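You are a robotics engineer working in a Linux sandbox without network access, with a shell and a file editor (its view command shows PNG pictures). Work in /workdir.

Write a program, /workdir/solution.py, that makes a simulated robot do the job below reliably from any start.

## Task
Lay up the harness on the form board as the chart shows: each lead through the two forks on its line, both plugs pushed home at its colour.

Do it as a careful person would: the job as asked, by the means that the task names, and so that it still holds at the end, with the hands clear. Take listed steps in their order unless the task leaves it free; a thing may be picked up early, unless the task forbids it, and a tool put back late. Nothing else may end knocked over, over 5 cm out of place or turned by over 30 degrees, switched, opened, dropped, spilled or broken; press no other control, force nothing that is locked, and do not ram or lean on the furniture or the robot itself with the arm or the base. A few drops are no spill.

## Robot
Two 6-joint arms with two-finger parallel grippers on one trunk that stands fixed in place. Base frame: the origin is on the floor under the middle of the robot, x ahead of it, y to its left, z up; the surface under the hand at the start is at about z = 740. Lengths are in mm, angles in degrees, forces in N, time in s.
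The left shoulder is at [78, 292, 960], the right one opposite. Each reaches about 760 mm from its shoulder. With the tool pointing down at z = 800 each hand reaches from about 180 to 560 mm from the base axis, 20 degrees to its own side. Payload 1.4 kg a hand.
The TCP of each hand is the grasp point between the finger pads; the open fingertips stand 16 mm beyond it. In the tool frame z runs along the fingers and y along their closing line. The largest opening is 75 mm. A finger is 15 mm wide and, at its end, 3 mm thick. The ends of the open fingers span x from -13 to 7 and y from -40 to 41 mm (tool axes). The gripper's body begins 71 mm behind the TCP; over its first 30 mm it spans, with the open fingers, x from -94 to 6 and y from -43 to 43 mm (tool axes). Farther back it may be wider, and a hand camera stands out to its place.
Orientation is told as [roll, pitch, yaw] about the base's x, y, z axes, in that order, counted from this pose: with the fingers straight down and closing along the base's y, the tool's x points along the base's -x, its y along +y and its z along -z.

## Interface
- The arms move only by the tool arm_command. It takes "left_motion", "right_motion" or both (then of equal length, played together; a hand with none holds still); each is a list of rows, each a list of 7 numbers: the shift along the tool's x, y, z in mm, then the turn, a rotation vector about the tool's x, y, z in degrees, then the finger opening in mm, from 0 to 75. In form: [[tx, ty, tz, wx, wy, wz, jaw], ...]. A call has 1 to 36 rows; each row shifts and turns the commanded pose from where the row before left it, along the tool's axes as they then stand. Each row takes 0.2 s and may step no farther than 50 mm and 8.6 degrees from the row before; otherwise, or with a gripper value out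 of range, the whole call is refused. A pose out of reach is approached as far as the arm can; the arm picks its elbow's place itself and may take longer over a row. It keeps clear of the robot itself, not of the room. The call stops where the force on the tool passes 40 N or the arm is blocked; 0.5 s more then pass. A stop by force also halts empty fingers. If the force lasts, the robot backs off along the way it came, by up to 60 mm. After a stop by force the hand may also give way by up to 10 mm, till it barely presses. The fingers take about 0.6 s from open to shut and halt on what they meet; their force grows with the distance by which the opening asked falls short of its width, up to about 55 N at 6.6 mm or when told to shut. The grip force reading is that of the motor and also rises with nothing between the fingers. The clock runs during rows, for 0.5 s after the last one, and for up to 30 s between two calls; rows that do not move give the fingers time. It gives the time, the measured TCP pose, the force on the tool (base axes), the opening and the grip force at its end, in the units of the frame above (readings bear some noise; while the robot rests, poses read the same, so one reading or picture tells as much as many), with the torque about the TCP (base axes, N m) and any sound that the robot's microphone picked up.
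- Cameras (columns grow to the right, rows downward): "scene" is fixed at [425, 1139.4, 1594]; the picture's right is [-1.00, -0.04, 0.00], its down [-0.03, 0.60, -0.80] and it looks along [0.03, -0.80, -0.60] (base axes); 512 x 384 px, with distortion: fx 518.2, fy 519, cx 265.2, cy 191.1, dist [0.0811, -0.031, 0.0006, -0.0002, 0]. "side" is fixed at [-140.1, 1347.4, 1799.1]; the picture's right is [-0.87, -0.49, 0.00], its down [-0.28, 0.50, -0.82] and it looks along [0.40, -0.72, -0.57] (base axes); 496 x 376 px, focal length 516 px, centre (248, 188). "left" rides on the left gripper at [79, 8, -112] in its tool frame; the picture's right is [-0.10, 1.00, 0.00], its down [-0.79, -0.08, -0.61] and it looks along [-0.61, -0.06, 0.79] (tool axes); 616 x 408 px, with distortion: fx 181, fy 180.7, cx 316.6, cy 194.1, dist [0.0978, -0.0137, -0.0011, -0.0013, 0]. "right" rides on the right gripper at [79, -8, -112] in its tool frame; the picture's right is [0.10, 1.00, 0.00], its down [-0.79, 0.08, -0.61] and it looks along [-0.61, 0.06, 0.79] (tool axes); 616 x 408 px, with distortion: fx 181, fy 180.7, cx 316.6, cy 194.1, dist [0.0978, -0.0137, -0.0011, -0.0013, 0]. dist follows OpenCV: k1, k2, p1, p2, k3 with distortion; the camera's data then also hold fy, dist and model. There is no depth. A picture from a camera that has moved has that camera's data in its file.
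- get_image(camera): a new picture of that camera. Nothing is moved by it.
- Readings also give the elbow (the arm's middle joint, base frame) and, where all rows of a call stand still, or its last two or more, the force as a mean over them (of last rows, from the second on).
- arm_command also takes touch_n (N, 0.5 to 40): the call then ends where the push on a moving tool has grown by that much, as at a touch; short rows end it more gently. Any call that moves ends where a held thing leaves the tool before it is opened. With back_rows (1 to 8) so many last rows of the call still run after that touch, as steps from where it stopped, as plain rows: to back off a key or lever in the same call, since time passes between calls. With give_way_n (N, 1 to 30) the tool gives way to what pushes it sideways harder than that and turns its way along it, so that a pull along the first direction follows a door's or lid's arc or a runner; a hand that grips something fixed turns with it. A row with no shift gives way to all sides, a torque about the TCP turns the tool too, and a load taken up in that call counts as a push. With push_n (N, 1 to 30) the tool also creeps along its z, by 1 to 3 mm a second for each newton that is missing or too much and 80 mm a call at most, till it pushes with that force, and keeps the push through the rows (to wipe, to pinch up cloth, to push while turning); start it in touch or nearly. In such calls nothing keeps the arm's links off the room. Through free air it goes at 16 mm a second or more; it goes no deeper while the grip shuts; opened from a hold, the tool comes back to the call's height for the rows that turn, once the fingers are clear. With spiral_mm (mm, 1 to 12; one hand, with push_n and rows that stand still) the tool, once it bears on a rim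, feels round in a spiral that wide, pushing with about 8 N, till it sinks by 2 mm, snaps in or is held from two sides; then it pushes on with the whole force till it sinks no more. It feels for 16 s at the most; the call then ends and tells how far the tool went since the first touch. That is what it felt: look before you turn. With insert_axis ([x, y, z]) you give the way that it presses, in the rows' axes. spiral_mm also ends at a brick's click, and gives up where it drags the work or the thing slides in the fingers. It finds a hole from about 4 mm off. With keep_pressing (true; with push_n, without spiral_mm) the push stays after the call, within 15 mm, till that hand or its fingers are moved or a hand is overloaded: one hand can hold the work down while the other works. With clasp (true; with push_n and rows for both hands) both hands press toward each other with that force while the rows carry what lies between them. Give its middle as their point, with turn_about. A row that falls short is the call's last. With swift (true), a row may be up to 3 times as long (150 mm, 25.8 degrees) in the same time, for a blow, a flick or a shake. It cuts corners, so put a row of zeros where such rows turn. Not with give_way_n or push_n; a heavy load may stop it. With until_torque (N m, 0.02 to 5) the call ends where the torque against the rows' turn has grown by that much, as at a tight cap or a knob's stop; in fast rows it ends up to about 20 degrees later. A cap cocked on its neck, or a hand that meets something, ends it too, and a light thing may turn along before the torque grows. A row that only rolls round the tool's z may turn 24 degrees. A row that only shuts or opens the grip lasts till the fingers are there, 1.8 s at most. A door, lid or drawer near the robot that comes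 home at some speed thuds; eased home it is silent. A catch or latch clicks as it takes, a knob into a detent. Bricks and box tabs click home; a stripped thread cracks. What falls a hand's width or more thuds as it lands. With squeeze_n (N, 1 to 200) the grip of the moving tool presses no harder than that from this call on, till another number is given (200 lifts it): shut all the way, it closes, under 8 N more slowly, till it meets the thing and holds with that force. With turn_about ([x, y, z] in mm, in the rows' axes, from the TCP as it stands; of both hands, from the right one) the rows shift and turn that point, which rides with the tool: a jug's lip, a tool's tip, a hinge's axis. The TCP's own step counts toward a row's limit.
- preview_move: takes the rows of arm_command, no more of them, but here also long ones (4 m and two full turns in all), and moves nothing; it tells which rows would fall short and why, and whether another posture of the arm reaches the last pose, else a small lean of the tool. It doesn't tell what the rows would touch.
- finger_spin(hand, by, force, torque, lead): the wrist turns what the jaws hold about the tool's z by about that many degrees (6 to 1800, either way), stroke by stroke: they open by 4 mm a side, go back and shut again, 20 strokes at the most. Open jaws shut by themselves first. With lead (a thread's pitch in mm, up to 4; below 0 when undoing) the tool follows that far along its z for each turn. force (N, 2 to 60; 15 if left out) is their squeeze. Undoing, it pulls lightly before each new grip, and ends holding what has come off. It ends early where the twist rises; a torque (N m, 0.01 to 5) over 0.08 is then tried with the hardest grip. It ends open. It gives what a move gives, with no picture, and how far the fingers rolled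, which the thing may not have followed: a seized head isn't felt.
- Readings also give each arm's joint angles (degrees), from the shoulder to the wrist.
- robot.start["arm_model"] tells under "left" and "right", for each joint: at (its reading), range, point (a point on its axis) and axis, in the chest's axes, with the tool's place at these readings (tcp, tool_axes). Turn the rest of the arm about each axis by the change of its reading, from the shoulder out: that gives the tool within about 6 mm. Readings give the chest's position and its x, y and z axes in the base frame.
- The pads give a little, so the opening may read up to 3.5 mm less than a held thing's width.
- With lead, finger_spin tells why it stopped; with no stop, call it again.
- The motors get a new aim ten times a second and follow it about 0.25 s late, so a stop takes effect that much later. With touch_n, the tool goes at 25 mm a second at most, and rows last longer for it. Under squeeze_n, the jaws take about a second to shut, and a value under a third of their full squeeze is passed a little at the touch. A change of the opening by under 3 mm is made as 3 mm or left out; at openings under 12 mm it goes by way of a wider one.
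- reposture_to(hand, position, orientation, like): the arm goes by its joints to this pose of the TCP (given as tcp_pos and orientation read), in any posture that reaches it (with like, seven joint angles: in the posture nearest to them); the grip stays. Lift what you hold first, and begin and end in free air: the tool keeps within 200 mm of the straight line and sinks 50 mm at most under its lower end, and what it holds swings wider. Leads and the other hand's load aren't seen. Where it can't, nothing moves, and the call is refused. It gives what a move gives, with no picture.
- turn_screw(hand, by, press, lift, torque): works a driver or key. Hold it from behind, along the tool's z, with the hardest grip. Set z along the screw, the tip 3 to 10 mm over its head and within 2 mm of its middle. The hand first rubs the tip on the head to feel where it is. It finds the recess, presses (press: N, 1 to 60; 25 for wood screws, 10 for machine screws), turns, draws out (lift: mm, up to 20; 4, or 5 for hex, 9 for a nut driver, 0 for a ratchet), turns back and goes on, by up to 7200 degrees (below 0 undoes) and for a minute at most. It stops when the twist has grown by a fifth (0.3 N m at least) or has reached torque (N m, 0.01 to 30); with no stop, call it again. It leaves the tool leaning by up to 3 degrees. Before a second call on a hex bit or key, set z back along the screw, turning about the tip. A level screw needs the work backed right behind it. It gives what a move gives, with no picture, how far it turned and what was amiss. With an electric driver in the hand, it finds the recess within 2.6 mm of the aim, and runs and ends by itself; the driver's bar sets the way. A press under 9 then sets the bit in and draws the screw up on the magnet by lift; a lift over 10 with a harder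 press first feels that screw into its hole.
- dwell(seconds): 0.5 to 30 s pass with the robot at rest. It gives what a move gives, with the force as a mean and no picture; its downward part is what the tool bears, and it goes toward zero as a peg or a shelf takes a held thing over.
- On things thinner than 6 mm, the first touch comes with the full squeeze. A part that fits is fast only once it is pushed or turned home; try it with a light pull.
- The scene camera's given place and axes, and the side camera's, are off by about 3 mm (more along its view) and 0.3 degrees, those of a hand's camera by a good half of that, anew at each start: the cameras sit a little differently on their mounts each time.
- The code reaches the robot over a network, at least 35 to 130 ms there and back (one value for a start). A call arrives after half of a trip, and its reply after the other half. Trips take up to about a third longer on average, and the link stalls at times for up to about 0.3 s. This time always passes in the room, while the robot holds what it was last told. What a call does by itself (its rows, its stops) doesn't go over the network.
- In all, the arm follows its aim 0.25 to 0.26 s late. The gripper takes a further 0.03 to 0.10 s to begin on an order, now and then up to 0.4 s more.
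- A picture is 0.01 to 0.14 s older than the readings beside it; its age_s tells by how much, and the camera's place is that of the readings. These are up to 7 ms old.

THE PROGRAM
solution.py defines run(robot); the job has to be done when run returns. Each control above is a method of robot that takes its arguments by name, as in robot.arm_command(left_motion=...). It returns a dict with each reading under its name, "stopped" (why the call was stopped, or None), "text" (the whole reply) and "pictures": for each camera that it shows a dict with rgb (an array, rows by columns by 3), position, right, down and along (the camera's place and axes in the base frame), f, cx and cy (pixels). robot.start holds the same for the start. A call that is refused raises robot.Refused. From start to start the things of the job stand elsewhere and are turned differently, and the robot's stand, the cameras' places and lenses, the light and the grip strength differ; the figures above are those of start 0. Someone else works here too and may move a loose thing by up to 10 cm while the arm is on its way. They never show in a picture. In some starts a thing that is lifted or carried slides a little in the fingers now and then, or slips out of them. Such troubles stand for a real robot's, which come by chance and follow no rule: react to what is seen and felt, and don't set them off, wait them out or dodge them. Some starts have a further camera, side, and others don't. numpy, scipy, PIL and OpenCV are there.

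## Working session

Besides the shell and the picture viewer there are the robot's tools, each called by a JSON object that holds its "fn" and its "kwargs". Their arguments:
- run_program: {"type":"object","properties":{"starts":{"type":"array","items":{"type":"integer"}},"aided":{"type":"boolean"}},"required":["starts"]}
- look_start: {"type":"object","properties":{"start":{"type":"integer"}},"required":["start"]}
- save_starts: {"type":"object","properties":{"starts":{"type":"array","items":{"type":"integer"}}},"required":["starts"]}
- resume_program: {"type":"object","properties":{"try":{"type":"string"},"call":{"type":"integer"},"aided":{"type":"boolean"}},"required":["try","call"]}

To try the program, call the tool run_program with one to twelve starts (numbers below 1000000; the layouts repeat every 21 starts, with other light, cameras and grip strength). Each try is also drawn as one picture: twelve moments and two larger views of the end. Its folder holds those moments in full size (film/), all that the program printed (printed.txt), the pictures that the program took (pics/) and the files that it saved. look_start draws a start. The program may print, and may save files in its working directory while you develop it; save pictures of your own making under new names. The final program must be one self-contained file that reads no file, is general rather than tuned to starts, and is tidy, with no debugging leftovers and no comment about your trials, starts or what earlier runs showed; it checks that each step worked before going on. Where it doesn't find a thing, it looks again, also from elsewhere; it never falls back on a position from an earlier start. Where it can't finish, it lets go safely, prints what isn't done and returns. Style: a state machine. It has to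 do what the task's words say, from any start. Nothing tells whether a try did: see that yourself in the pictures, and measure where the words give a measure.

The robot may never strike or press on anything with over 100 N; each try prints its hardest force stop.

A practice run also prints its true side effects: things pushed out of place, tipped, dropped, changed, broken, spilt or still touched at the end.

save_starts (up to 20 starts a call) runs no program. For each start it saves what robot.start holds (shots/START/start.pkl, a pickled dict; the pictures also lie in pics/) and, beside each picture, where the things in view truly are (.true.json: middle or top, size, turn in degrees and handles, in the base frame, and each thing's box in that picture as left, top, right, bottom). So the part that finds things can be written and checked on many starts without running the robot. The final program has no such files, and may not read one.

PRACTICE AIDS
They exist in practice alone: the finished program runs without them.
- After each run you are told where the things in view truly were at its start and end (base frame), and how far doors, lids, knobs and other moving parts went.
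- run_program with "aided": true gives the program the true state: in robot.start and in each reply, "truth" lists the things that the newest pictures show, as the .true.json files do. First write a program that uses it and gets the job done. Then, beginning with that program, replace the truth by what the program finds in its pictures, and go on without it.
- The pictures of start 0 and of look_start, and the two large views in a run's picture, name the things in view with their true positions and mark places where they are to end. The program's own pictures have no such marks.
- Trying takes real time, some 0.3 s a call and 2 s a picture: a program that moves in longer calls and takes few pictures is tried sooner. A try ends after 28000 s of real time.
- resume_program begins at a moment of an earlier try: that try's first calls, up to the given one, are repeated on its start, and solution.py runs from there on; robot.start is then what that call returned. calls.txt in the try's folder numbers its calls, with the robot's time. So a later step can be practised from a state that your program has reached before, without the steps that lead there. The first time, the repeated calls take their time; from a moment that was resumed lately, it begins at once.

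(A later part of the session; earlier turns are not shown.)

```bash
cd /workdir; cat src/f_*.py src/g_*.py
```

```text
# ---------------------------------------------------------------- finding the board and the plugs

TABLE_HEIGHT = 740.0


def plan_grid(x_range, y_range, z, cell):
    xs, ys = np.arange(*x_range, cell), np.arange(*y_range, cell)
    return np.stack(np.broadcast_arrays(xs[:, None], ys[None], z), -1).astype(float)


def find_board(view):
    """The board's pose as a view shows it; None where it doesn't show."""
    cell, half = 4.0, (65, 95)
    grid = plan_grid((100, 1000), (-800, 800), TABLE_HEIGHT + BOARD_THICKNESS, cell)
    pixels = view.project(grid)
    plan = np.where(view.open_at(pixels), np.minimum(sample(view.maps["white"], pixels), 0.8), 0.3).astype(np.float32)
    local = plan_grid(*[(-h * cell, (h + 0.5) * cell) for h in half], 0, cell)
    guesses = []
    for yaw in range(-24, 25, 3):
        beyond = (np.abs(local @ turn(yaw * Z))[..., :2] - BOARD_HALF).max(-1)
        inside, outside = (beyond < 0) & (beyond > -30), (beyond > 0) & (beyond < 24)
        pattern = (inside / inside.sum() - outside / outside.sum()).astype(np.float32)
        scores = cv2.matchTemplate(plan, pattern, cv2.TM_CCORR)
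        for i, j in np.argwhere(scores >= cv2.dilate(scores, np.ones((9, 9), np.uint8))):
            guesses.append((scores[i, j], pose(grid[i + half[0], j + half[1]], turn(yaw * Z))))
    best, board = 0.4, None
    for _, guess in sorted(guesses, key=lambda g: -g[0])[:6]:
        for along in (0, -25, 25, -50, 50, -75, 75):
            start = guess @ pose(along * Y)
            state, _, fitting, shown = view.fit_board(np.eye(4), inv(start) @ view.camera, (12, 12, 5, 0.3, 0.3, 2),
                                                      spans=(5, 4, 3, 2.5, 2))
            if fitting >= 100 and fitting > best * shown:
                best, board = fitting / shown, start @ inv(nudged(np.eye(4), state))
        if best > 0.5:
            break
    trace("board", None, round(best, 2))
    return board


def rest_height(points):
    """Height of the surface (board frame) under points: the board or the table."""
    return np.where(np.all(np.abs(points[..., :2]) < BOARD_HALF, -1), 0.0, -BOARD_THICKNESS)


def plug_probes():
    """Points in a lying plug's frame that should show its colour, and points around it that should not."""
    inside = [(x, y, z) for x in (-7, 0, 7) for y in (-11, -4, 4, 11) for z in (-3, 6)]
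    inside += [(x, y, 1) for x in (-4, 4) for y in (17, 23)] * 3 + [(0, y, -3) for y in (-28, -34, -40)]
    outside = [(x, y, 0) for x in (-17, 17) for y in (-12, -4, 4, 12)] + [(x, 32, 0) for x in (-6, 0, 6)]
    outside += [(x, y, 0) for x in (-1, 1) for x, y in ((13 * x, 23), (9 * x, -21), (9 * x, -27))] + [(0, -19, 0)] * 2
    return np.array(inside, float), np.array(outside, float)


PROBES_INSIDE, PROBES_OUTSIDE = plug_probes()


def find_plugs(view, board, colour):
    """Plugs of a colour that lie on the table or the board: pairs of a worth up to 1 and a pose, best first."""
    cell = 2.5
    grid = plan_grid((-230, 380), (-700, 700), 0, cell)
    grid[..., 2] = rest_height(grid) + BODY_HALF[2]
    pixels = view.project(apply(board, grid))
    plan = sample(view.purity(colour), pixels) * view.open_at(pixels, 1)
    bulk, around = cv2.blur(plan, (7, 7)), cv2.blur(plan, (33, 33))
    peaks = (bulk > 0.5) & (around < 0.45) & (bulk + 1e-3 >= cv2.dilate(bulk, np.ones((9, 9), np.uint8)))
    count, _, _, middles = cv2.connectedComponentsWithStats(cv2.dilate(peaks.astype(np.uint8), np.ones((3, 3), np.uint8)))
    eye, found = apply(inv(board), view.camera[:3, 3]), []
    turns = np.array([turn(yaw * Z) for yaw in range(0, 360, 10)])
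    shifts = plan_grid((-12, 13), (-12, 13), 0, 3).reshape(-1, 3)
    ring = 42 * turns[::2, :, 0] - BODY_HALF[2] * Z
    for j, i in np.round(middles[1:count]).astype(int):
        middle = grid[i, j]
        if ray_hits_boxes(middle, (eye - middle)[None], HOUSINGS + [[2.0], [-2.0]], 1)[0]:
            continue
        on_paper = np.mean(sample(view.maps["white"], view.project(apply(board, middle + ring))) > 0.45) > 0.4
        if on_paper and np.any(np.abs(middle[:2]) > BOARD_HALF + 25):
            continue
        worth = 0
        for probes, sign in ((PROBES_INSIDE, 1), (PROBES_OUTSIDE, -1)):
            points = middle + shifts[:, None, None] + np.einsum("tij,pj->tpi", turns, probes)
            worth = worth + sign * sample(view.purity(colour), view.project(apply(board, points))).mean(-1)
        s, t = np.unravel_index(worth.argmax(), worth.shape)
        place = middle + shifts[s]
        place[2] = rest_height(place) + BODY_HALF[2]
        found.append((float(worth[s, t]), board @ pose(place, turns[t])))
    kept = []
    for worth, plug in sorted(found, key=lambda f: -f[0]):
        if worth > 0.4 and all(norm(plug[:3, 3] - other[:3, 3]) > 30 for _, other in kept):
            kept.append((worth, plug))
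    return kept


def likeliest_plugs(sightings, known, length):
    """The loose plugs of a lead that several views agree on best, beside its known plugs; None while in doubt."""
    votes = []
    for _, plug in sorted(itertools.chain(*sightings), key=lambda f: -f[0]):
        others = known + [p for _, p in votes]
        if all(norm(plug[:3, 3] - other[:3, 3]) > 30 for other in others):
            near = [max((w for w, p in found if norm(p[:3, 3] - plug[:3, 3]) < 22), default=0) for found in sightings]
            votes.append((sum(max(0, worth - 0.5) for worth in near), plug))
    choices = []
    for chosen in itertools.combinations([vote for vote in votes if vote[0] > 0.25], 2 - len(known)):
        a, b = known + [plug for _, plug in chosen]
        if norm(a[:3, 3] - b[:3, 3]) < length + 35:
            choices.append((sum(vote for vote, _ in chosen), [plug for _, plug in chosen]))
    return max(choices, key=lambda choice: choice[0])[1] if choices else None


def misses_fork(views, board, colour, fork):
    """Whether several views agree that a lead passes a fork elsewhere than between its prongs."""
    places = plan_grid((-70, 71), (2, 80), 0, 2.0)[..., [0, 2, 1]].reshape(-1, 3)
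    ways = unit([(x, 1, z) for x in (-1.2, -0.8, -0.4, 0, 0.4, 0.8, 1.2) for z in (-0.4, 0, 0.4)])
    worth = 0
    for side in (-1, 1):
        points = apply(board, np.r_[fork, 0] + places[:, None, None] + side * ways[:, None] * np.arange(0, 16, 4.0)[:, None])
        total, count = 0, 0
        for view in views:
            pixels = view.project(points)
            seen = view.open_at(pixels)
            total, count = total + np.sum(seen * sample(view.purity(colour), pixels), -1), count + np.sum(seen, -1)
        worth = worth + (total / np.maximum(count, 10)).max(1) / 2
    inside = (np.abs(places[:, 0]) < FORK_HALF_GAP) & (places[:, 2] < FORK_HEIGHT - 10)
    trace("fork", None, colour[0], *[f"{worth[m].max():.2f}@{places[m][worth[m].argmax(), 0]:.0f},{places[m][worth[m].argmax(), 2]:.0f}" for m in (inside, ~inside)])
    return worth[~inside].max() > max(0.5, worth[inside].max() + 0.05)


def best_way(worth):
    """The row, for each column, of the unbroken way across a map that gathers the most worth."""
    totals = [worth[:, 0]]
    for column in worth.T[1:]:
        before = np.pad(totals[-1], 1, constant_values=-np.inf)
        totals.append(column + np.max([before[:-2] - 0.1, before[1:-1], before[2:] - 0.1], 0))
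    rows = [int(totals[-1].argmax())]
    for total in totals[-2::-1]:
        near = np.clip(rows[-1] + np.array([0, -1, 1]), 0, len(total) - 1)
        rows.append(near[np.argmax(total[near] - (0, 0.1, 0.1))])
    return np.array(rows[::-1])


def laying_order(views, board):
    """The colours in the order in which their loose leads come free: those in front first, upper before lower."""
    grid = plan_grid((-230, 300), (-560, 560), 3 - BOARD_THICKNESS, 1.5)
    points, nearest = apply(board, grid), np.where(np.all(np.abs(grid[..., :2]) < BOARD_HALF + 5, -1), 0, 450.0)
    plans = np.zeros((len(COLOURS), *nearest.shape))
    for view in views:
        pixels, far = view.project(points), norm(points - view.camera[:3, 3])
        better = view.open_at(pixels) & (far < nearest)
        plans[:, better] = [sample(view.purity(colour), pixels[better]) for colour in COLOURS]
        nearest[better] = far[better]
    ranks = {}
    for colour, own in zip(COLOURS, plans):
        others = np.clip(2 * (plans.sum(0) - own) - 1, 0, 1)
        way = best_way(own - others), np.arange(own.shape[1])
        ranks[colour] = own[way] @ grid[way][:, 0] > 0, round(others[way].sum())
        trace("rank", None, colour, round(own[way].sum() * 1.5), round(others[way].sum(), 1))
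    return sorted(COLOURS, key=ranks.get)


# ---------------------------------------------------------------- handling one plug

LOOSE, HELD, HOME, SEATED = "lying loose", "held", "home and held", "in its socket and let go"
# How far a plug may be off its guess, along and about its own axes.
GRIPPED_SPREAD, HELD_SPREAD = (2, 3, 0.7, 2, 3, 6), (0.5, 1.5, 0.25, 4, 1, 3)
SLID_SPREAD, SEATED_SPREAD = (1.5, 5, 1.5, 14, 10, 6), (0.5, 5, 0.3, 1.5, 0.7, 1)
WIDE_SPANS = (14, 11, 8, 6, 4, 3, 2.5, 2.5)
# How deep the nose is when it has reached the latch, and is home.
AT_LATCH, AT_HOME = 4.5, 9.8
RAKE_PRESS = 18.0
TOUCH_FORCE, FEED_FORCES, HOME_FORCES = 2.0, (7, 9, 11, 13), (28, 33, 38, 43)


class End:
    """One end of a lead with the hand that works it."""

    def __init__(self, rig, colour, index):
        self.rig, self.colour, self.index, self.arm = rig, colour, index, rig.arms[index]
        self.socket = rig.board @ socket_poses(colour)[index]
        self.mouth, self.stops = self.socket @ pose(BODY_HALF[1] * Y), (self.socket, self.before_socket(18))
        self.state, self.lying, self.hold, self.berth = LOOSE, None, None, None
        self.grip, self.square, self.misses = None, False, 0

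    def before_socket(self, gap):
        return self.socket @ pose([0, -NOSE_LENGTH - gap, 0])

    def tool_for(self, plug):
        return plug @ inv(self.hold)

    def eased(self, plug, most=60):
        """The tool's pose that carries the plug there, rolled about the lead no more than reach and room ask for."""
        tools = {roll: self.tool_for(plug @ pose(rotation=turn(roll * Y))) for roll in range(-most, most + 1, 5)}
        return tools[max(tools, key=lambda roll: min(room(self.arm, self.rig.board, tools[roll]), 12) - 0.1 * abs(roll))]

    @property
    def plug(self):
        return self.lying if self.state == LOOSE else self.arm.tool @ self.hold if self.state == HELD else self.socket

    def rest_level(self):
        board = self.rig.board
        lying = board[2, 3] + rest_height(apply(inv(board), self.lying[:3, 3])) + BODY_HALF[2]
        return lying if self.state == LOOSE else self.socket[2, 3]

    def sight(self, reach=150):
        """Finds the lying plug anew, within reach of where it was; tells whether it is there."""
        view, board = self.rig.look(self.arm), self.rig.board
        spread = (5, 5, 0.5 + 1.5 * view.doubt, 1, 1, 8)
        plug, share = view.fit_plug(board, self.colour, self.lying, spread)
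        if share < 0.8:
            guesses = [p for _, p in find_plugs(view, board, self.colour) if norm(p[:3, 3] - self.lying[:3, 3]) < reach]
            fits = [view.fit_plug(board, self.colour, p, spread) for p in guesses[:4]]
            plug, share = max(fits + [(plug, share)], key=lambda f: f[1])
        trace("sight", self, view, plug, share, view.doubt)
        plug = self.arm.tool @ inv(view.tool) @ plug
        self.lying = facing(plug[:3, 3], plug[:3, 1]) if share > 0.55 else None
        return share > 0.55

    def rake_path(self):
        """Tool poses that set the fingertips on the lying plug's far side and draw it nearer; none if out of reach."""
        arm, board, top = self.arm, self.rig.board, self.lying[:3, 3].copy()
        way, top[2] = unit((arm.chain.base - top) * (1, 1, 0)), self.rest_level() + BODY_HALF[2] + 2
        starts = [fingering(arm, board, top - beyond * way) for beyond in (12, 8, 4, 0)]
        path = [tool for tool in starts if tool is not None][:1]
        for point in top + np.arange(15, 100, 15)[:, None] * way:
            tool = fingering(arm, board, point - 8 * way)
            if not path or tool is None or np.all(np.abs(apply(inv(board), point)[:2]) < BOARD_HALF + 38):
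                break
            path.append(tool)
        return path if len(path) > 1 else []

    def rake(self):
        """Draws a plug that lies far off nearer, under the shut fingers' tips, and sees where it has got to."""
        rig, arm = self.rig, self.arm
        arm.jaw = 0
        for height in (60, 18):
            path = self.rake_path()
            if not (path and rig.travel(arm, shifted(path[0], height * Z)) and self.sight()):
                return
        path = self.rake_path()
        if path and rig.move({arm: shifted(path[0], 14 * Z)}, stride=6):
            pressed = [{arm: shifted(tool, -RAKE_PRESS * Z)} for tool in path]
            rig.move(*pressed, {arm: shifted(path[-1], 12 * Z)}, stride=6, touching=True)
            self.lying = shifted(self.lying, apply(path[-1], FINGERTIP * Z) - apply(path[0], FINGERTIP * Z))
            rig.move({arm: shifted(path[-1], 55 * Z)}, stride=20)
            self.sight()

    def pick(self, grip, square):
        """Takes the plug by its boot; tells whether the hand holds it. Breaks off if the plug has moved.

        The fingers come down behind the plug's body and close up to it. Where the hand leans, the lower one slides
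        along the table till it is under the boot. A square grip is one that serves for the socket."""
        rig, arm, planned = self.rig, self.arm, self.lying
        slant, outward = abs(grip[0, 2]), np.sign(grip[0, 2]) * X
        short, under, ahead = -9 * slant ** 2, max(0, 10 * slant - 4), 4 + 2 * slant
        press = -4 - 6 * slant - 14 * max(0, slant - 0.5) if self.state == LOOSE else 0

        def tool(forth, out, height):
            return {arm: self.lying @ pose(forth * Y + out * outward + height * Z) @ grip}

        def astray():
            return norm((arm.tool - tool(-7, short, 0)[arm])[:2, 3])

        arm.jaw = 17
        for height in (70, 20)[int(norm((arm.tool - tool(-7, short, 40)[arm])[:3, 3]) < 40):]:
            if not (rig.travel(arm, tool(-7, short, height)[arm]) and self.sight()):
                return False
            change = step_between(planned, self.lying)
            if norm(change[:3]) > 25 or abs(change[5]) > 12:
                return False
        for _ in range(2):
            if astray() > 2 and not rig.move(tool(-7, short, 15), stride=6):
                return False
        if astray() > 6 or not rig.move(tool(-7, short, 2), stride=5):
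            return False
        trace("low", self, step_between(tool(-7, short, 2)[arm], arm.tool)[:3] @ self.lying[:3, :3])
        arm.jaw = 12.5 if slant < 0.3 else 17
        rig.move(tool(-6, short, 2), tool(ahead, short, 2), tool(ahead + 1, short, press), stride=3, touching=True)
        arm.jaw = 12.5
        rig.move(tool(ahead + 1, under, press - 4 * slant), stride=2, touching=True)
        rig.set_jaws({arm: 0})
        if self.measure_grip(grip, slant) and (self.sits_square() or not square):
            self.state, self.grip, self.square = HELD, grip, square
        else:
            self.let_go()
        return self.state == HELD

    def measure_grip(self, grip, slant):
        """Finds how the plug sits in the fingers that have just shut; tells whether they hold its boot."""
        view = self.rig.look(self.arm, loaded=True)
        shift = apply(view.tool @ inv(grip), BOOT) - apply(self.lying, BOOT)
        guess = shifted(self.lying, np.r_[shift[:2], 0.5 + self.rest_level() - self.lying[2, 3]])
        spread = GRIPPED_SPREAD + np.array([0, 0, view.doubt, 4 * slant, 10 * slant, 0])
        plug, share = view.fit_plug(self.rig.board, self.colour, guess, spread, BOOT, WIDE_SPANS)
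        self.hold = inv(view.tool) @ plug
        trace("shut", self, view, plug, share, self.arm.force)
        return share > 0.5 and 4 < self.arm.width < 8.5 and apply(self.hold, BOOT)[2] < FINGERTIP + 1

    def sits_square(self):
        """Whether the fingers hold the whole boot, well inside their tips."""
        boot = apply(self.hold, BOOT)
        return self.arm.width > 6.1 and boot[0] < 5.5 and boot[2] < FINGERTIP - 1.5

    def follow(self, view):
        """Follows the plug's slipping in the fingers; tells whether it is still there."""
        guess, board = view.tool @ self.hold, self.rig.board
        plug, share = view.fit_plug(board, self.colour, guess, HELD_SPREAD, BOOT)
        if share < 0.7:
            slid, better = view.fit_plug(board, self.colour, guess, SLID_SPREAD, BOOT, WIDE_SPANS)
            if better > share + 0.15:
                plug, share = slid, better
        if share > 0.55:
            self.hold = inv(view.tool) @ plug
        self.share = share  # trace
        return share > 0.3 and self.arm.width > 1.5

    def check_hold(self):
        view = self.rig.look(self.arm)
        if not self.follow(view):
            self.state, self.lying = LOOSE, None
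        trace("hold", self, view, view.tool @ self.hold, self.share)
        return self.state == HELD

    def let_go(self):
        """Opens the fingers a little and draws them up and away from the plug."""
        self.rig.set_jaws({self.arm: 16})
        tool = self.arm.tool
        clear = shifted(tool, -14 * tool[:3, 2] - 3 * tool[:3, 0] + 4 * Z)
        self.rig.move({self.arm: clear}, {self.arm: shifted(clear, 35 * Z)}, stride=12, touching=True)

    def watch(self, loaded=True):
        """Notes where the nose's tip and the boot stand from the socket's mouth, and how deep the nose is in it.

        A picture tells least along its line of sight; so the depth is read where that line meets the socket's axis."""
        view = self.rig.look(self.arm, loaded)
        self.follow(view)
        self.nose, self.boot = apply(inv(self.mouth) @ view.tool @ self.hold, [NOSE_TIP, BOOT])
        sight = self.nose - apply(inv(self.mouth), view.camera[:3, 3])
        self.unsure = unit(sight * (1, 0, 1))
        nearest = self.nose - sight * (self.nose @ self.unsure) / (sight @ self.unsure)
        self.depth = nearest[1] if norm(nearest[::2]) < 1.7 and norm(nearest - self.nose) < 10 else -np.inf
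        trace("nose", self, view, view.tool @ self.hold, self.share, self.nose, max(self.depth, -9.9), self.boot, apply(self.hold, BOOT), self.arm.width)

    def sits_home(self):
        """Looks from above, and in doubt once more from elsewhere, whether the plug sits all the way in its socket."""
        for shift in (45 * Z, 55 * Z + 20 * self.arm.outward):
            self.rig.travel(self.arm, shifted(self.socket @ self.grip, shift))
            view = self.rig.look(self.arm)
            plug, share = view.fit_plug(self.rig.board, self.colour, self.socket, SEATED_SPREAD)
            trace("seated", self, view, plug, share, (inv(self.socket) @ plug)[1, 3] + NOSE_LENGTH)
            if share > 0.55 and (inv(self.socket) @ plug)[1, 3] + NOSE_LENGTH > AT_HOME:
                return True
        return False

    def change(self, shift=(0, 0, 0), force=0.0, roll=0.0):
        """The change of the joints that shifts the nose (socket's axes), adds to its push and rolls it."""
        arm, axes, nose = self.arm, self.socket[:3, :3], apply(self.hold, NOSE_TIP)
        return arm.joint_step(np.r_[axes @ shift, roll * axes[:, 1]], nose) + arm.yield_to(force * axes[:, 1], nose)

    def work(self, *changes, loaded=True):
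        done = self.rig.shift_joints(self.arm, *changes)
        self.watch(loaded)
        return done

    def caught(self):
        return self.depth + self.nose[1] > 1.6

    def find_mouth(self):
        """Sets the nose lightly on the socket's face and sweeps it, along the line of sight, till its chamfer catches."""
        self.rig.move({self.arm: self.tool_for(self.before_socket(8))}, stride=6)
        self.watch(loaded=False)
        for _ in range(3):
            if norm(self.nose[::2]) > 2.5 or self.nose[1] < -9:
                self.work(self.change(-self.nose - 5 * Y), loaded=False)
        for count in range(8):
            along = self.nose @ self.unsure
            aside, way = self.nose * (1, 0, 1) - along * self.unsure, -1 if along > 2.5 else 1
            start, end = -way * max(4, abs(along)), way * min(7 + count, 10)
            changes = [self.change((start - along) * self.unsure - aside),
                       self.change((max(0, -self.nose[1]) + (count > 0)) * Y, TOUCH_FORCE * (count == 0))]
            if norm(aside) < 3.5:
                changes += [self.change((end - start) / 3 * self.unsure)] * 3 + [self.change((2 * way - end) * self.unsure)]
            trace("sweep", self)
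            if not self.work(*changes):
                return False
            if self.caught():
                return True
        return False

    def feed(self):
        """Keeps the boot in line and rolls the caught nose to and fro till it slides in up to the latch."""
        for count, more in enumerate(np.diff([TOUCH_FORCE, *FEED_FORCES])):
            if self.depth >= AT_LATCH or not self.caught():
                break
            roll = 5 + 2 * count
            trace("work", self)
            self.work(self.change(1.5 * Y - self.boot * (1, 0, 1), more),
                      *[self.change(roll=share * roll) for share in (1, -2, 1)])
        return self.depth >= AT_LATCH

    def push_home(self):
        """Gives the fed plug short, ever firmer pushes; tells whether it has snapped home."""
        arm = self.arm
        for force in HOME_FORCES:
            rest, push = arm.q + arm.sag + self.change(6 * Y - self.boot * (1, 0, 1)), self.change(force=1)
            forces = [*np.arange(12, force, 5), force, force, force, *np.arange(force - 6, 2, -6), 2, 2]
            self.rig.play({arm: [arm.command_for(rest + f * push) for f in forces]})
            trace("push", self, force, "snap" * self.rig.snapped or "-", self.arm.force)
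            self.watch()
            if self.rig.snapped or self.depth < AT_LATCH:
                break
        return self.rig.snapped

    def withdraw(self):
        """Takes the push off the plug and draws it straight back till it is clear of the socket."""
        self.work(self.arm.q + self.arm.sag - self.arm.aim, self.change(-(max(self.nose[1], 0) + 12) * Y))
        for _ in range(8):
            if self.nose[1] > -5:
                self.work(self.change(-4 * Y, -2), *[self.change(roll=roll) for roll in (3, -6, 3)])
        return self.nose[1] <= -5

    def unplug(self):
        """Draws a plug that is home, and still in the fingers, out of its socket."""
        self.state = HELD
        self.watch()
        self.withdraw()

    def take_back(self):
        """Grips a plug that was left in its socket again and draws it out. One that isn't there counts as loose."""
        for _ in range(3):
            self.lying = self.socket
            if self.pick(self.grip, True):
                self.unplug()
            elif self.lying is None:
                self.state = LOOSE
            if self.state != SEATED:
                break

    def insert(self):
        """Takes the plug from before its socket home, or back again; tells whether it is home."""
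        self.rig.snapped = False
        if self.find_mouth() and self.feed() and self.push_home():
            self.state = HOME
        else:
            self.withdraw()
        return self.state == HOME
```

```bash
cd /workdir; cat src/h_*.py
```

```text
# ---------------------------------------------------------------- the job, as a state machine

# How far before the board's middle a lead is laid out, and how far apart the hands keep.
LANE, HAND_GAP = 145.0, 250.0
STEPS_PER_LEAD = 36


class Setback(Exception):
    """A carrying move was stopped, or a plug is no longer held."""


class Job:
    """Each state is a method that does its step, checks it and returns the next state."""

    def __init__(self, robot):
        self.rig = Rig(robot)
        self.leads, self.waiting, self.routed, self.done = {}, [], set(), set()
        self.colour, self.ends, self.steps = None, [], 0

    def run(self):
        state = self.find_the_board
        while state:
            trace("STATE", None, state.__name__, self.colour)
            self.steps += 1
            try:
                state = state()
            except (Setback, self.rig.robot.Refused):
                state = self.take_stock
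            if self.steps > STEPS_PER_LEAD and state != self.next_lead:
                state, self.steps = self.give_up_lead, 0

    # ---- helpers

    def those(self, state):
        return [end for end in self.ends if end.state == state]

    def carry(self, *stages, stride):
        if not self.rig.move(*stages, stride=stride):
            raise Setback

    def check_holds(self):
        if not all([end.check_hold() for end in self.those(HELD)]):
            raise Setback

    def lane_spot(self, end, out):
        """Where a plug lies in front of the board, so far out to its hand's side."""
        middle = np.array([self.rig.board[0, 3] - LANE, 0, TABLE_HEIGHT + BODY_HALF[2]])
        return facing(middle + out * end.arm.outward, end.arm.outward)

    def put_down(self, spots):
        """Lowers the held plugs to their spots and lets go of those that want a better grip."""
        self.carry({end.arm: end.eased(shifted(spot, 16 * Z), 25) for end, spot in spots.items()}, stride=20)
        for end, spot in spots.items():
            if not end.square:
                self.carry({end.arm: end.eased(shifted(spot, 1.5 * Z), 25)}, stride=6)
                end.let_go()
                end.state, end.lying, end.misses = LOOSE, spot, 0

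    def aloft(self):
        """How high over the board the lower of the held plugs is."""
        return min(end.plug[2, 3] for end in self.those(HELD)) - self.rig.board[2, 3]

    def lookouts(self):
        """Pairs of poses from which the hands survey the table on both sides of the board."""
        for x, y, lean in ((400, 330, 0), (540, 380, 25), (520, 230, 25), (420, 500, 0), (540, 500, 30)):
            yield {arm: pose(np.array([x, 0, 930]) + y * arm.outward,
                             turn(-lean * Y) @ turn(-90 * arm.outward[1] * Z) @ DOWN) for arm in self.rig.arms}

    # ---- states

    def find_the_board(self):
        rig = self.rig
        views = {name: View(rig.robot.start["pictures"][name]) for name in rig.fixed}
        for lookout in (*self.lookouts(), None):
            boards = {name: find_board(view) for name, view in views.items()}
            found = [board for board in boards.values() if board is not None]
            if found or not lookout:
                break
            rig.move(lookout)
            views = {name: rig.picture(name) for name in rig.fixed}
        if not found:
            return self.finish
        x, y = np.mean([board[:2, 3] for board in found], 0)
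        yaw = np.mean([turn_of(board[:3, :3])[2] for board in found])
        rig.board = pose((x, y, TABLE_HEIGHT + BOARD_THICKNESS), turn(yaw * Z))
        for name, board in boards.items():
            if board is not None:
                rig.fixed[name] = rig.board @ inv(board) @ views[name].camera
        return self.calibrate

    def calibrate(self):
        """Finds how each camera sits on its hand, by the fingertips, and each arm's error, by the board."""
        rig = self.rig
        views, tips = {arm: [] for arm in rig.arms}, {}
        for count, (x, y) in enumerate(((-150, 150), (-110, 175), (-135, 200), (-95, 155), (-165, 185))):
            rig.move({arm: rig.board @ pose(np.array([x, 0, 125]) + y * arm.outward, turn(-15 * Y) @ DOWN)
                      for arm in rig.arms})
            for arm in rig.arms:
                views[arm].append(rig.shoot(arm))
                tips[arm] = fingertips(views[arm], arm.mount, WIDEST)
            if count > 0 and all(tip is not None for tip in tips.values()):
                break
        for arm in rig.arms:
            if tips[arm] is not None:
                arm.mount = shifted(arm.mount, np.clip(TIPS_SEEN - tips[arm], -7, 7))
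            for view in views[arm]:
                rig.place(arm, view)
            trace("tips", None, tips[arm], [view.counts for view in views[arm]])
        return self.survey

    def survey(self):
        """Looks along both sides of the board to see in which order the leads come free.

        Each lead has a second turn, in which it is checked once more or tried again."""
        rig, views = self.rig, []
        for x, y in ((-130, 120), (-130, -120), (130, -120), (130, 120)):
            points = {arm: apply(rig.board, (x, y, 110) + 170 * arm.outward) for arm in rig.arms}
            rig.move({arm: reaching(arm, within_reach(arm, point)) for arm, point in points.items()})
            views += [rig.look(arm) for arm in rig.arms]
        rig.move(next(self.lookouts()))
        self.waiting = 2 * laying_order(views, rig.board)
        self.leads = {colour: [End(rig, colour, index) for index in (0, 1)] for colour in COLOURS}
        return self.next_lead

    def next_lead(self):
        if not self.waiting:
            return self.finish
        self.colour, self.steps = self.waiting.pop(0), 0
        self.ends = self.leads[self.colour]
        for end in self.ends:
            end.lying, end.misses = None, 0
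        return self.inspect_plugs if self.those(SEATED) else self.locate

    def locate(self):
        """Looks for the loose plugs whose places aren't known, from more and more places."""
        rig = self.rig
        missing = [end for end in self.those(LOOSE) if end.lying is None]
        if not missing:
            return self.pick
        known = [end.plug for end in self.ends if end not in missing]
        free = [end.arm for end in self.those(LOOSE)]
        sightings = []
        for lookout in (None, *self.lookouts()):
            if lookout:
                for arm in free:
                    rig.travel(arm, lookout[arm])
            for view in [rig.overview(name) for name in rig.fixed] + [rig.look(arm) for arm in free]:
                sightings.append(find_plugs(view, rig.board, self.colour))
            plugs = likeliest_plugs(sightings, known, LEAD_LENGTH[self.colour])
            if plugs:
                for end, plug in zip(missing, sorted(plugs, key=lambda p: -p[1, 3])):
                    end.lying = plug
                    trace("found", end, plug[:3, 3], turn_of(plug[:3, :3])[2].round())
                return self.pick
        return self.hoist if self.those(HELD) else self.give_up_lead

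    def pick(self):
        """Takes the loose plugs, each in its hand; with a square grip where there is room for one.

        If neither hand can take its plug, they try each other's."""
        board, (first, second) = self.rig.board, self.ends
        for end in self.those(LOOSE)[::-1]:
            if self.those(HELD) and first.plug[1, 3] - second.plug[1, 3] < HAND_GAP:
                break
            square = plan_grip(end.arm, board, end.lying, end.stops)
            plan = square or plan_grip(end.arm, board, end.lying)
            trace("plan", end, bool(square), plan and (round(plan[0]), rt(plan[1])))
            end.berth = end.lying if square else None
            if plan and end.misses < 4 and not end.pick(plan[1], bool(square)):
                end.misses += 1
                return self.pick if end.lying is not None else self.locate
        if self.those(HELD):
            return self.hoist if self.those(LOOSE) else self.lift
        self.rig.park(*self.rig.arms)
        first.lying, second.lying, first.misses, second.misses = second.lying, first.lying, 2, 2
        return self.pick

    def hoist(self):
        """Lifts the lead by its one held plug till it hangs free, and pays it out in front of the board."""
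        (held,), (free,) = self.those(HELD), self.those(LOOSE)
        rig, arm, length = self.rig, held.arm, LEAD_LENGTH[self.colour]
        rig.park(free.arm)
        start = arm.tool[:3, 3] + 90 * Z
        foot = start - length / 2 * arm.outward if free.lying is None else free.lying[:3, 3]
        hanging, clear = TABLE_HEIGHT + length - 10, TABLE_HEIGHT + length + 90
        over = within_reach(arm, np.r_[foot[:2], hanging])
        landing = self.lane_spot(held, 130 - length / 2)[:3, 3] * (1, 1, 0) + 15 * X
        rise = [start + (over - start) * (1 - np.cos(a), 1 - np.cos(a), np.sin(a)) for a in np.radians((25, 50, 70, 90))]
        self.carry({arm: shifted(arm.tool, 40 * Z)}, *[{arm: reaching(arm, point)} for point in rise], stride=18)
        trace("hang", held)
        self.carry(*[{arm: reaching(arm, point)} for point in (within_reach(arm, np.r_[over[:2], clear]), landing + clear * Z)], stride=10)
        trace("hang", held)
        self.check_holds()
        spot = self.lane_spot(held, 100 + length / 2)
        touch, low = landing + hanging * Z, spot[:3, 3] + 120 * Z
        self.carry(*[{arm: reaching(arm, touch + (low - touch) * share)} for share in np.linspace(0, 1, 6)], stride=14)
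        self.check_holds()
        free.lying, free.misses = None, 0
        self.put_down({held: spot})
        return self.locate

    def lift(self):
        """Raises both plugs till the lead between them hangs above the forks."""
        span = norm((self.ends[0].plug - self.ends[1].plug)[:2, 3])
        sag = np.sqrt(max(0, LEAD_LENGTH[self.colour] ** 2 - span ** 2)) / 2
        height = self.rig.board[2, 3] + np.clip(sag + 30, 135, 260)
        self.routed.discard(self.colour)
        self.carry({end.arm: shifted(end.arm.tool, 30 * Z) for end in self.ends},
                   {end.arm: end.eased(shifted(end.plug, (height - end.plug[2, 3]) * Z)) for end in self.ends}, stride=20)
        self.check_holds()
        for end in self.ends:
            end.square = end.square and end.sits_square()
        return self.lay if all(end.square for end in self.ends) else self.set_down

    def set_down(self):
        """Lays the lead out where its plugs can be gripped squarely: back where it lay, or in front of the board."""
        length, spots = LEAD_LENGTH[self.colour], {end: end.berth for end in self.ends}
        first, second = spots.values()
        if first is None or second is None or abs(norm((first - second)[:3, 3]) - length + 20) > 30:
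            spots = {end: self.lane_spot(end, length / 2 - 10) for end in self.ends}
        self.carry({end.arm: end.eased(shifted(spots[end], (self.aloft() + 5) * Z)) for end in self.ends}, stride=25)
        self.check_holds()
        self.put_down(spots)
        return self.pick

    def lay(self):
        """Lowers the lead, held by both plugs, into its two forks, and brings the first plug before its socket.

        The second plug swings round its fork at full stretch, so that no slack drapes over another socket."""
        board, (first, second) = self.rig.board, self.ends
        places = {end: board @ laying_poses(self.colour)[end.index] for end in self.ends}

        def over(height):
            return {end.arm: end.eased(shifted(places[end], height * Z)) for end in self.ends}

        self.carry(over(max(85, self.aloft() - 50)), over(85), stride=25)
        self.check_holds()
        self.carry(over(75), over(0), stride=12)
        fork = apply(board, np.r_[FORKS[LINES[self.colour][1]], 0])
        laid, way = (places[second][:3, 3] - fork) * (1, 1, 0), unit((second.socket[:3, 3] - fork) * (1, 1, 0))

        def stretched(length, way):
            return second.eased(facing(fork + length * way + 58 * Z, way))

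        used = norm(apply(inv(board), first.socket[:3, 3])[:2] - FORKS[0]) + norm(FORKS[1] - FORKS[0]) + 15
        self.carry({second.arm: stretched(norm(laid) + 4, unit(unit(laid) + way))}, {second.arm: stretched(norm(laid) + 4, way)},
                   {first.arm: first.tool_for(shifted(first.before_socket(18), 22 * Z)),
                    second.arm: stretched(LEAD_LENGTH[self.colour] - used, way)}, stride=10)
        return self.plug_in

    def plug_in(self):
        """Brings the next held plug before its socket and pushes it home."""
        end = self.those(HELD)[0]
        self.carry({end.arm: end.tool_for(shifted(end.before_socket(18), (22, 32)[end.index] * Z))},
                   {end.arm: end.tool_for(end.before_socket(18))}, stride=10)
        for _ in range(3):
            if not end.check_hold():
                break
            if end.insert():
                return self.plug_in if self.those(HELD) else self.release
        end.square = False
        return self.take_stock

    def release(self):
        for end in self.those(HOME):
            end.let_go()
            end.state = SEATED
        return self.inspect_plugs

    def inspect_plugs(self):
        """Looks whether both plugs sit home; one that doesn't is drawn out and plugged in anew."""
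        faulty = [end for end in self.ends if end.state != SEATED or not end.sits_home()]
        if not faulty:
            return self.next_lead if self.colour in self.done else self.inspect_forks
        self.done.discard(self.colour)
        for end in faulty:
            if end.state == SEATED:
                end.take_back()
        return self.plug_in if all(end.state == HELD for end in faulty) else self.take_stock

    def inspect_forks(self):
        """Looks from several places whether the lead runs through both its forks."""
        rig, arm, views = self.rig, self.rig.arms[0], []
        if self.colour not in self.routed:
            rig.park(rig.arms[1])
            for x, y in ((-60, 90), (30, 90), (45, -40), (-55, -40)):
                rig.travel(arm, reaching(arm, apply(rig.board, (x, y, 100))))
                views.append(rig.look(arm))
                trace("survey", self.ends[0], views[-1], self.ends[0].socket, 0.0)
            rig.park(arm)
            if any([misses_fork(views, rig.board, self.colour, fork) for fork in FORKS[[0, LINES[self.colour][1]]]]):
                return self.take_stock
        self.routed.add(self.colour)
        self.done.add(self.colour)
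        return self.next_lead

    def take_stock(self):
        """After a setback, sees what the hands still hold, frees the plugs from their sockets and starts afresh."""
        for end in self.those(HOME):
            end.unplug()
        for end in self.those(HELD):
            end.check_hold()
        for end in self.those(LOOSE):
            end.let_go()
        for end in self.those(SEATED):
            end.take_back()
        return self.give_up_lead if self.those(SEATED) else self.locate if self.those(LOOSE) else self.lift

    def give_up_lead(self):
        """Lets go of the lead; what hangs free of the board is laid down in front of it first."""
        if self.those(HELD) and self.aloft() > 70:
            for end in self.ends:
                end.square = False
            with contextlib.suppress(Setback):
                self.put_down({end: self.lane_spot(end, LEAD_LENGTH[self.colour] / 2 - 10) for end in self.those(HELD)})
        for end in self.those(HELD) + self.those(HOME):
            end.let_go()
            end.state = SEATED if end.state == HOME else LOOSE
        self.rig.park(*self.rig.arms)
        return self.next_lead

    def finish(self):
        if self.leads:
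            self.rig.park(*self.rig.arms)
        for colour in COLOURS:
            if colour not in self.done:
                print(f"Not done: the {colour} lead.")


def run(robot):
    Job(robot).run()
```

View /workdir/runs/036_start19/film.png

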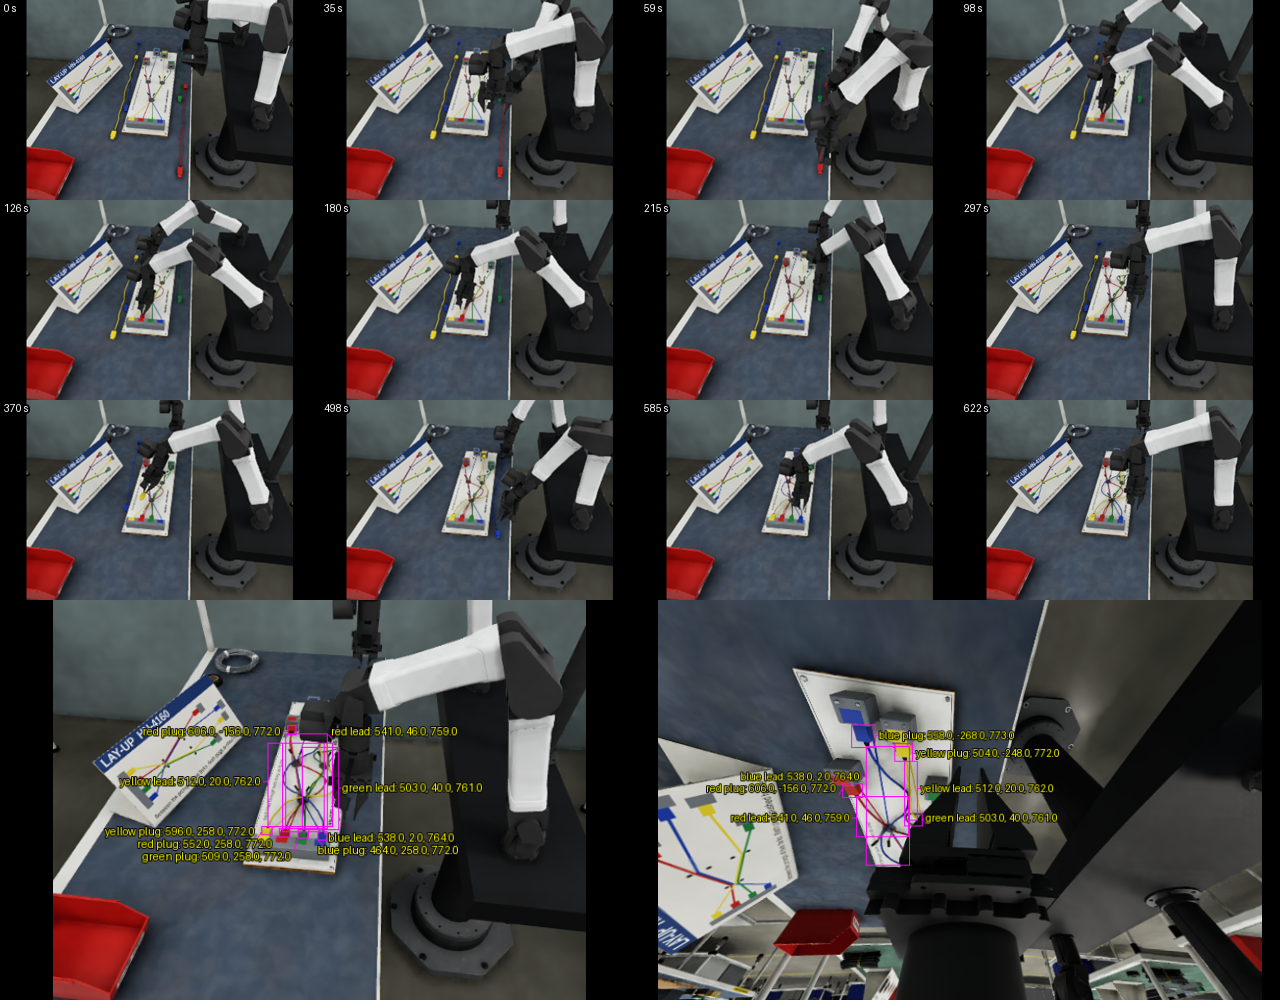

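```bash
cd /workdir; ls runs/036_start19 runs/036_start19/film; cat dev/lib.py; cat dev/chartx.py; cat dev/e25.py; cat dev/e26.py
```

```text
runs/036_start19:
calls.txt
ev.pkl
film
film.png
log.pkl
pics
printed.txt
solution.py
trace.txt

runs/036_start19/film:
00_0s.png
01_35s.png
02_59s.png
03_98s.png
04_126s.png
05_180s.png
06_215s.png
07_297s.png
08_370s.png
09_498s.png
10_585s.png
11_622s.png
import glob,pickle,json,sys
from PIL import Image
for f in sorted(glob.glob('/workdir/src/*.py')): exec(compile(open(f).read(),f,'exec'))
np.set_printoptions(precision=2,suppress=True,linewidth=190)
def load_pic(path):
    path=path.replace('.png','').replace('.json','')
    p=json.load(open(path+'.json')); p['rgb']=np.array(Image.open(path+'.png').convert('RGB')); return p
def save(img,name): Image.fromarray(img).save(name)
def crop_overlay(v,pts,centre,half=40,z=6,more=()):
    c=np.round(centre).astype(int); im=cv2.copyMakeBorder(v.raw.astype(np.uint8),200,200,200,200,cv2.BORDER_CONSTANT)
    c=np.clip(c,-100,700)
    im=cv2.resize(im[c[1]+200-half:c[1]+200+half,c[0]+200-half:c[0]+200+half],None,fx=z,fy=z,interpolation=cv2.INTER_CUBIC)
    for P,col in ((pts,(255,0,255)),(more,(0,255,255))):
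        for p in P: cv2.circle(im,tuple(int(x*16) for x in (p-c+half+.5)*z-.5),24,col,-1,cv2.LINE_AA,4)
    return im
def tile(ims,cols):
    ims=list(ims)+[np.zeros_like(ims[0])]*(-len(ims)%cols)
    return np.vstack([np.hstack(ims[k:k+cols]) for k in range(0,len(ims),cols)])
def picmap(d):
    L=pickle.load(open(f'/workdir/runs/{d}/log.pkl','rb'))
    fs=sorted([f for f in glob.glob(f'/workdir/runs/{d}/pics/*.png') if '/000_' not in f],key=lambda f:int(f.split('/')[-1].split('_')[0]))
    ns=[i+1 for i,l in enumerate(L) if l[0]=='get_image']
    return dict(zip(ns,fs)) if len(ns)==len(fs) else print('mismatch',len(ns),len(fs))


def things(robot,name):
    T=(robot.truth['things'] if isinstance(robot.truth,dict) else robot.truth) or []
    return [t for t in T if name in t['name']]
def status(robot,job,tag,arm):
    job.rig.look(arm); c=things(robot,'chart'); P=things(robot,job.colour+' plug')
    note(robot.n,tag,[(t['centre'],t['yaw'],t['tilt']) for t in c],[t['centre'] for t in P])
    return c[0] if c else None
def prepare(robot):
    job=Job(robot); rig=job.rig
    job.find_the_board(); job.calibrate(); rig.move(next(job.lookouts()))
    robot.get_image(camera='scene')
    eleven=max(t['centre'][0] for t in things(robot,'blue plug'))>700
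    chart=dict(centre=[854,-58,830],yaw=-78) if eleven else dict(centre=[895,72,830],yaw=-106)
    job.colour='blue' if eleven else 'yellow'
    job.ends=[End(rig,job.colour,i) for i in (0,1)]
    near,far=job.ends if eleven else job.ends[::-1]
    f=turn(chart['yaw']*Z)@X; f=f*np.sign(f@near.arm.outward); n=np.cross(Z,f); n*=-np.sign(n[0])
    corner=np.array(chart['centre'])+210*f+71*n; corner[2]=743
    job.locate()
    return job,rig,chart,near,far,f,n,corner
def grab(job,end):
    for _ in range(4):
        plan=plan_grip(end.arm,job.rig.board,end.lying); say('plan',plan and rt(plan[1]))
        if not plan: return False
        if end.pick(plan[1],False): return True
        if end.lying is None: job.locate()
def run(robot):
    robot=Spy(robot)
    try:
        job,rig,chart,near,far,f,n,corner=prepare(robot)
        if not grab(job,near): return
        note('corner',corner,'f',f,'w',near.arm.width)
        rig.travel(far.arm,reaching(far.arm,within_reach(far.arm,corner-190*f+70*n+130*Z)))
        status(robot,job,'held',far.arm)
        p0=near.plug; d=0
        for step in (15,15,20,30,40,60,80,80,80,80):
            d+=step
            ok=rig.move({near.arm:near.eased(facing(p0[:3,3]+d*f+(6+0.05*d)*Z,f))},stride=6)
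            c=status(robot,job,f'{d} {ok} F{near.arm.force} w{near.arm.width}',far.arm)
            if c and norm(np.array(c['centre'])-chart['centre'])>60: break
    finally: robot.dump()


def run(robot):
    robot=Spy(robot)
    try:
        job=Job(robot); rig=job.rig
        job.find_the_board(); job.calibrate(); job.survey()
        for col in job.waiting[2:4]:
            job.colour=col; job.ends=job.leads[col]; job.locate()
            for end in job.ends[::-1]:
                for k in range(3):
                    if end.lying is None: job.locate()
                    plan=plan_grip(end.arm,rig.board,end.lying)
                    if plan and abs(plan[1][0,2])<0.6: break
                    t0=robot.plug(col,end.lying[:3,3]); p=end.rake_path()
                    if not p: note(col[0],end.index,'no rake',end.lying[:3,3],plan and rt(plan[1])); break
                    end.rake(); t1=robot.plug(col,np.array(t0['centre'])-30*X) if t0 else None
                    note(robot.n,col[0],end.index,plan and rt(plan[1]),len(p),t0 and (t0['centre'][:2],t0['yaw']),t1 and (t1['centre'],t1['yaw']),'lost' if end.lying is None else '')
                if k and plan and end.lying is not None:
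                    ok=end.pick(plan[1],False); note('  pick',rt(plan[1]),ok,end.arm.width,end.hold is not None and apply(end.hold,BOOT))
                    if ok: end.let_go(); end.state=LOOSE
                rig.park(end.arm)
    finally: robot.dump()
```

```bash
cd /workdir; ls runs/035_start11/pics | head -50; cat runs/035_start11/printed.txt; cat runs/035_start14/printed.txt; ls shots | head -50
```

```text
000_left.json
000_left.png
000_right.json
000_right.png
000_scene.json
000_scene.png
000_side.json
000_side.png
004_left.json
004_left.png
005_right.json
005_right.png
008_left.json
008_left.png
009_right.json
009_right.png
011_scene.json
011_scene.png
012_scene.json
012_scene.png
013_side.json
013_side.png
014_left.json
014_left.png
015_right.json
015_right.png
017_left.json
017_left.png
020_left.json
020_left.png
026_left.json
026_left.png
029_right.json
029_right.png
031_right.json
031_right.png
033_right.json
033_right.png
036_right.json
036_right.png
038_right.json
038_right.png
corner [740.9 132.6 743. ] f [-0.2  1.  -0. ] w 5.3
25 held [([854.0, -58.0, 830.0], -78.0, 0)] [[785.0, 245.0, 748.0], [729.0, -361.0, 747.0]]
27 15 True F[-0.1 -0.5  0. ] w5.3 [([857.0, -47.0, 830.0], -79.0, 0)] [[783.0, 254.0, 749.0], [730.0, -346.0, 747.0]]
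29 30 True F[ 2.4 -2.2 -0.8] w5.0 [([858.0, -39.0, 830.0], -80.0, 0)] [[779.0, 266.0, 749.0], [730.0, -334.0, 747.0]]
31 50 True F[-0.1 -0.9 -0.2] w5.0 [([860.0, -23.0, 830.0], -82.0, 0)] [[775.0, 289.0, 749.0], [729.0, -311.0, 747.0]]
33 80 True F[ 1.8 -0.3 -1. ] w5.0 [([860.0, 2.0, 830.0], -84.0, 0)] [[769.0, 323.0, 750.0], [728.0, -278.0, 747.0]]
real 100
corner [ 768.9 -110.3  743. ] f [-0.3 -1.   0. ] w 6.3
54 held [([895.0, 72.0, 830.0], -106.0, 0)] [[788.0, 337.0, 747.0], [780.0, -253.0, 748.0]]
56 15 True F[-0.3  0.7  0.5] w6.1 [([898.0, 54.0, 830.0], -103.0, 0)] [[788.0, 320.0, 747.0], [782.0, -264.0, 750.0]]
58 30 True F[ 2.6  1.8 -1. ] w6.1 [([897.0, 49.0, 830.0], -103.0, 0)] [[787.0, 315.0, 747.0], [779.0, -269.0, 750.0]]
60 50 True F[ 3.2  1.7 -0.9] w6.1 [([895.0, 31.0, 830.0], -101.0, 0)] [[784.0, 291.0, 747.0], [772.0, -292.0, 750.0]]
62 80 True F[ 2.6  0.3 -0.7] w6.3 [([889.0, 3.0, 830.0], -100.0, 0)] [[780.0, 256.0, 747.0], [761.0, -326.0, 750.0]]
real 150
0
1
10
11
12
13
14
15
16
17
18
19
2
3
4
5
6
7
8
9
```

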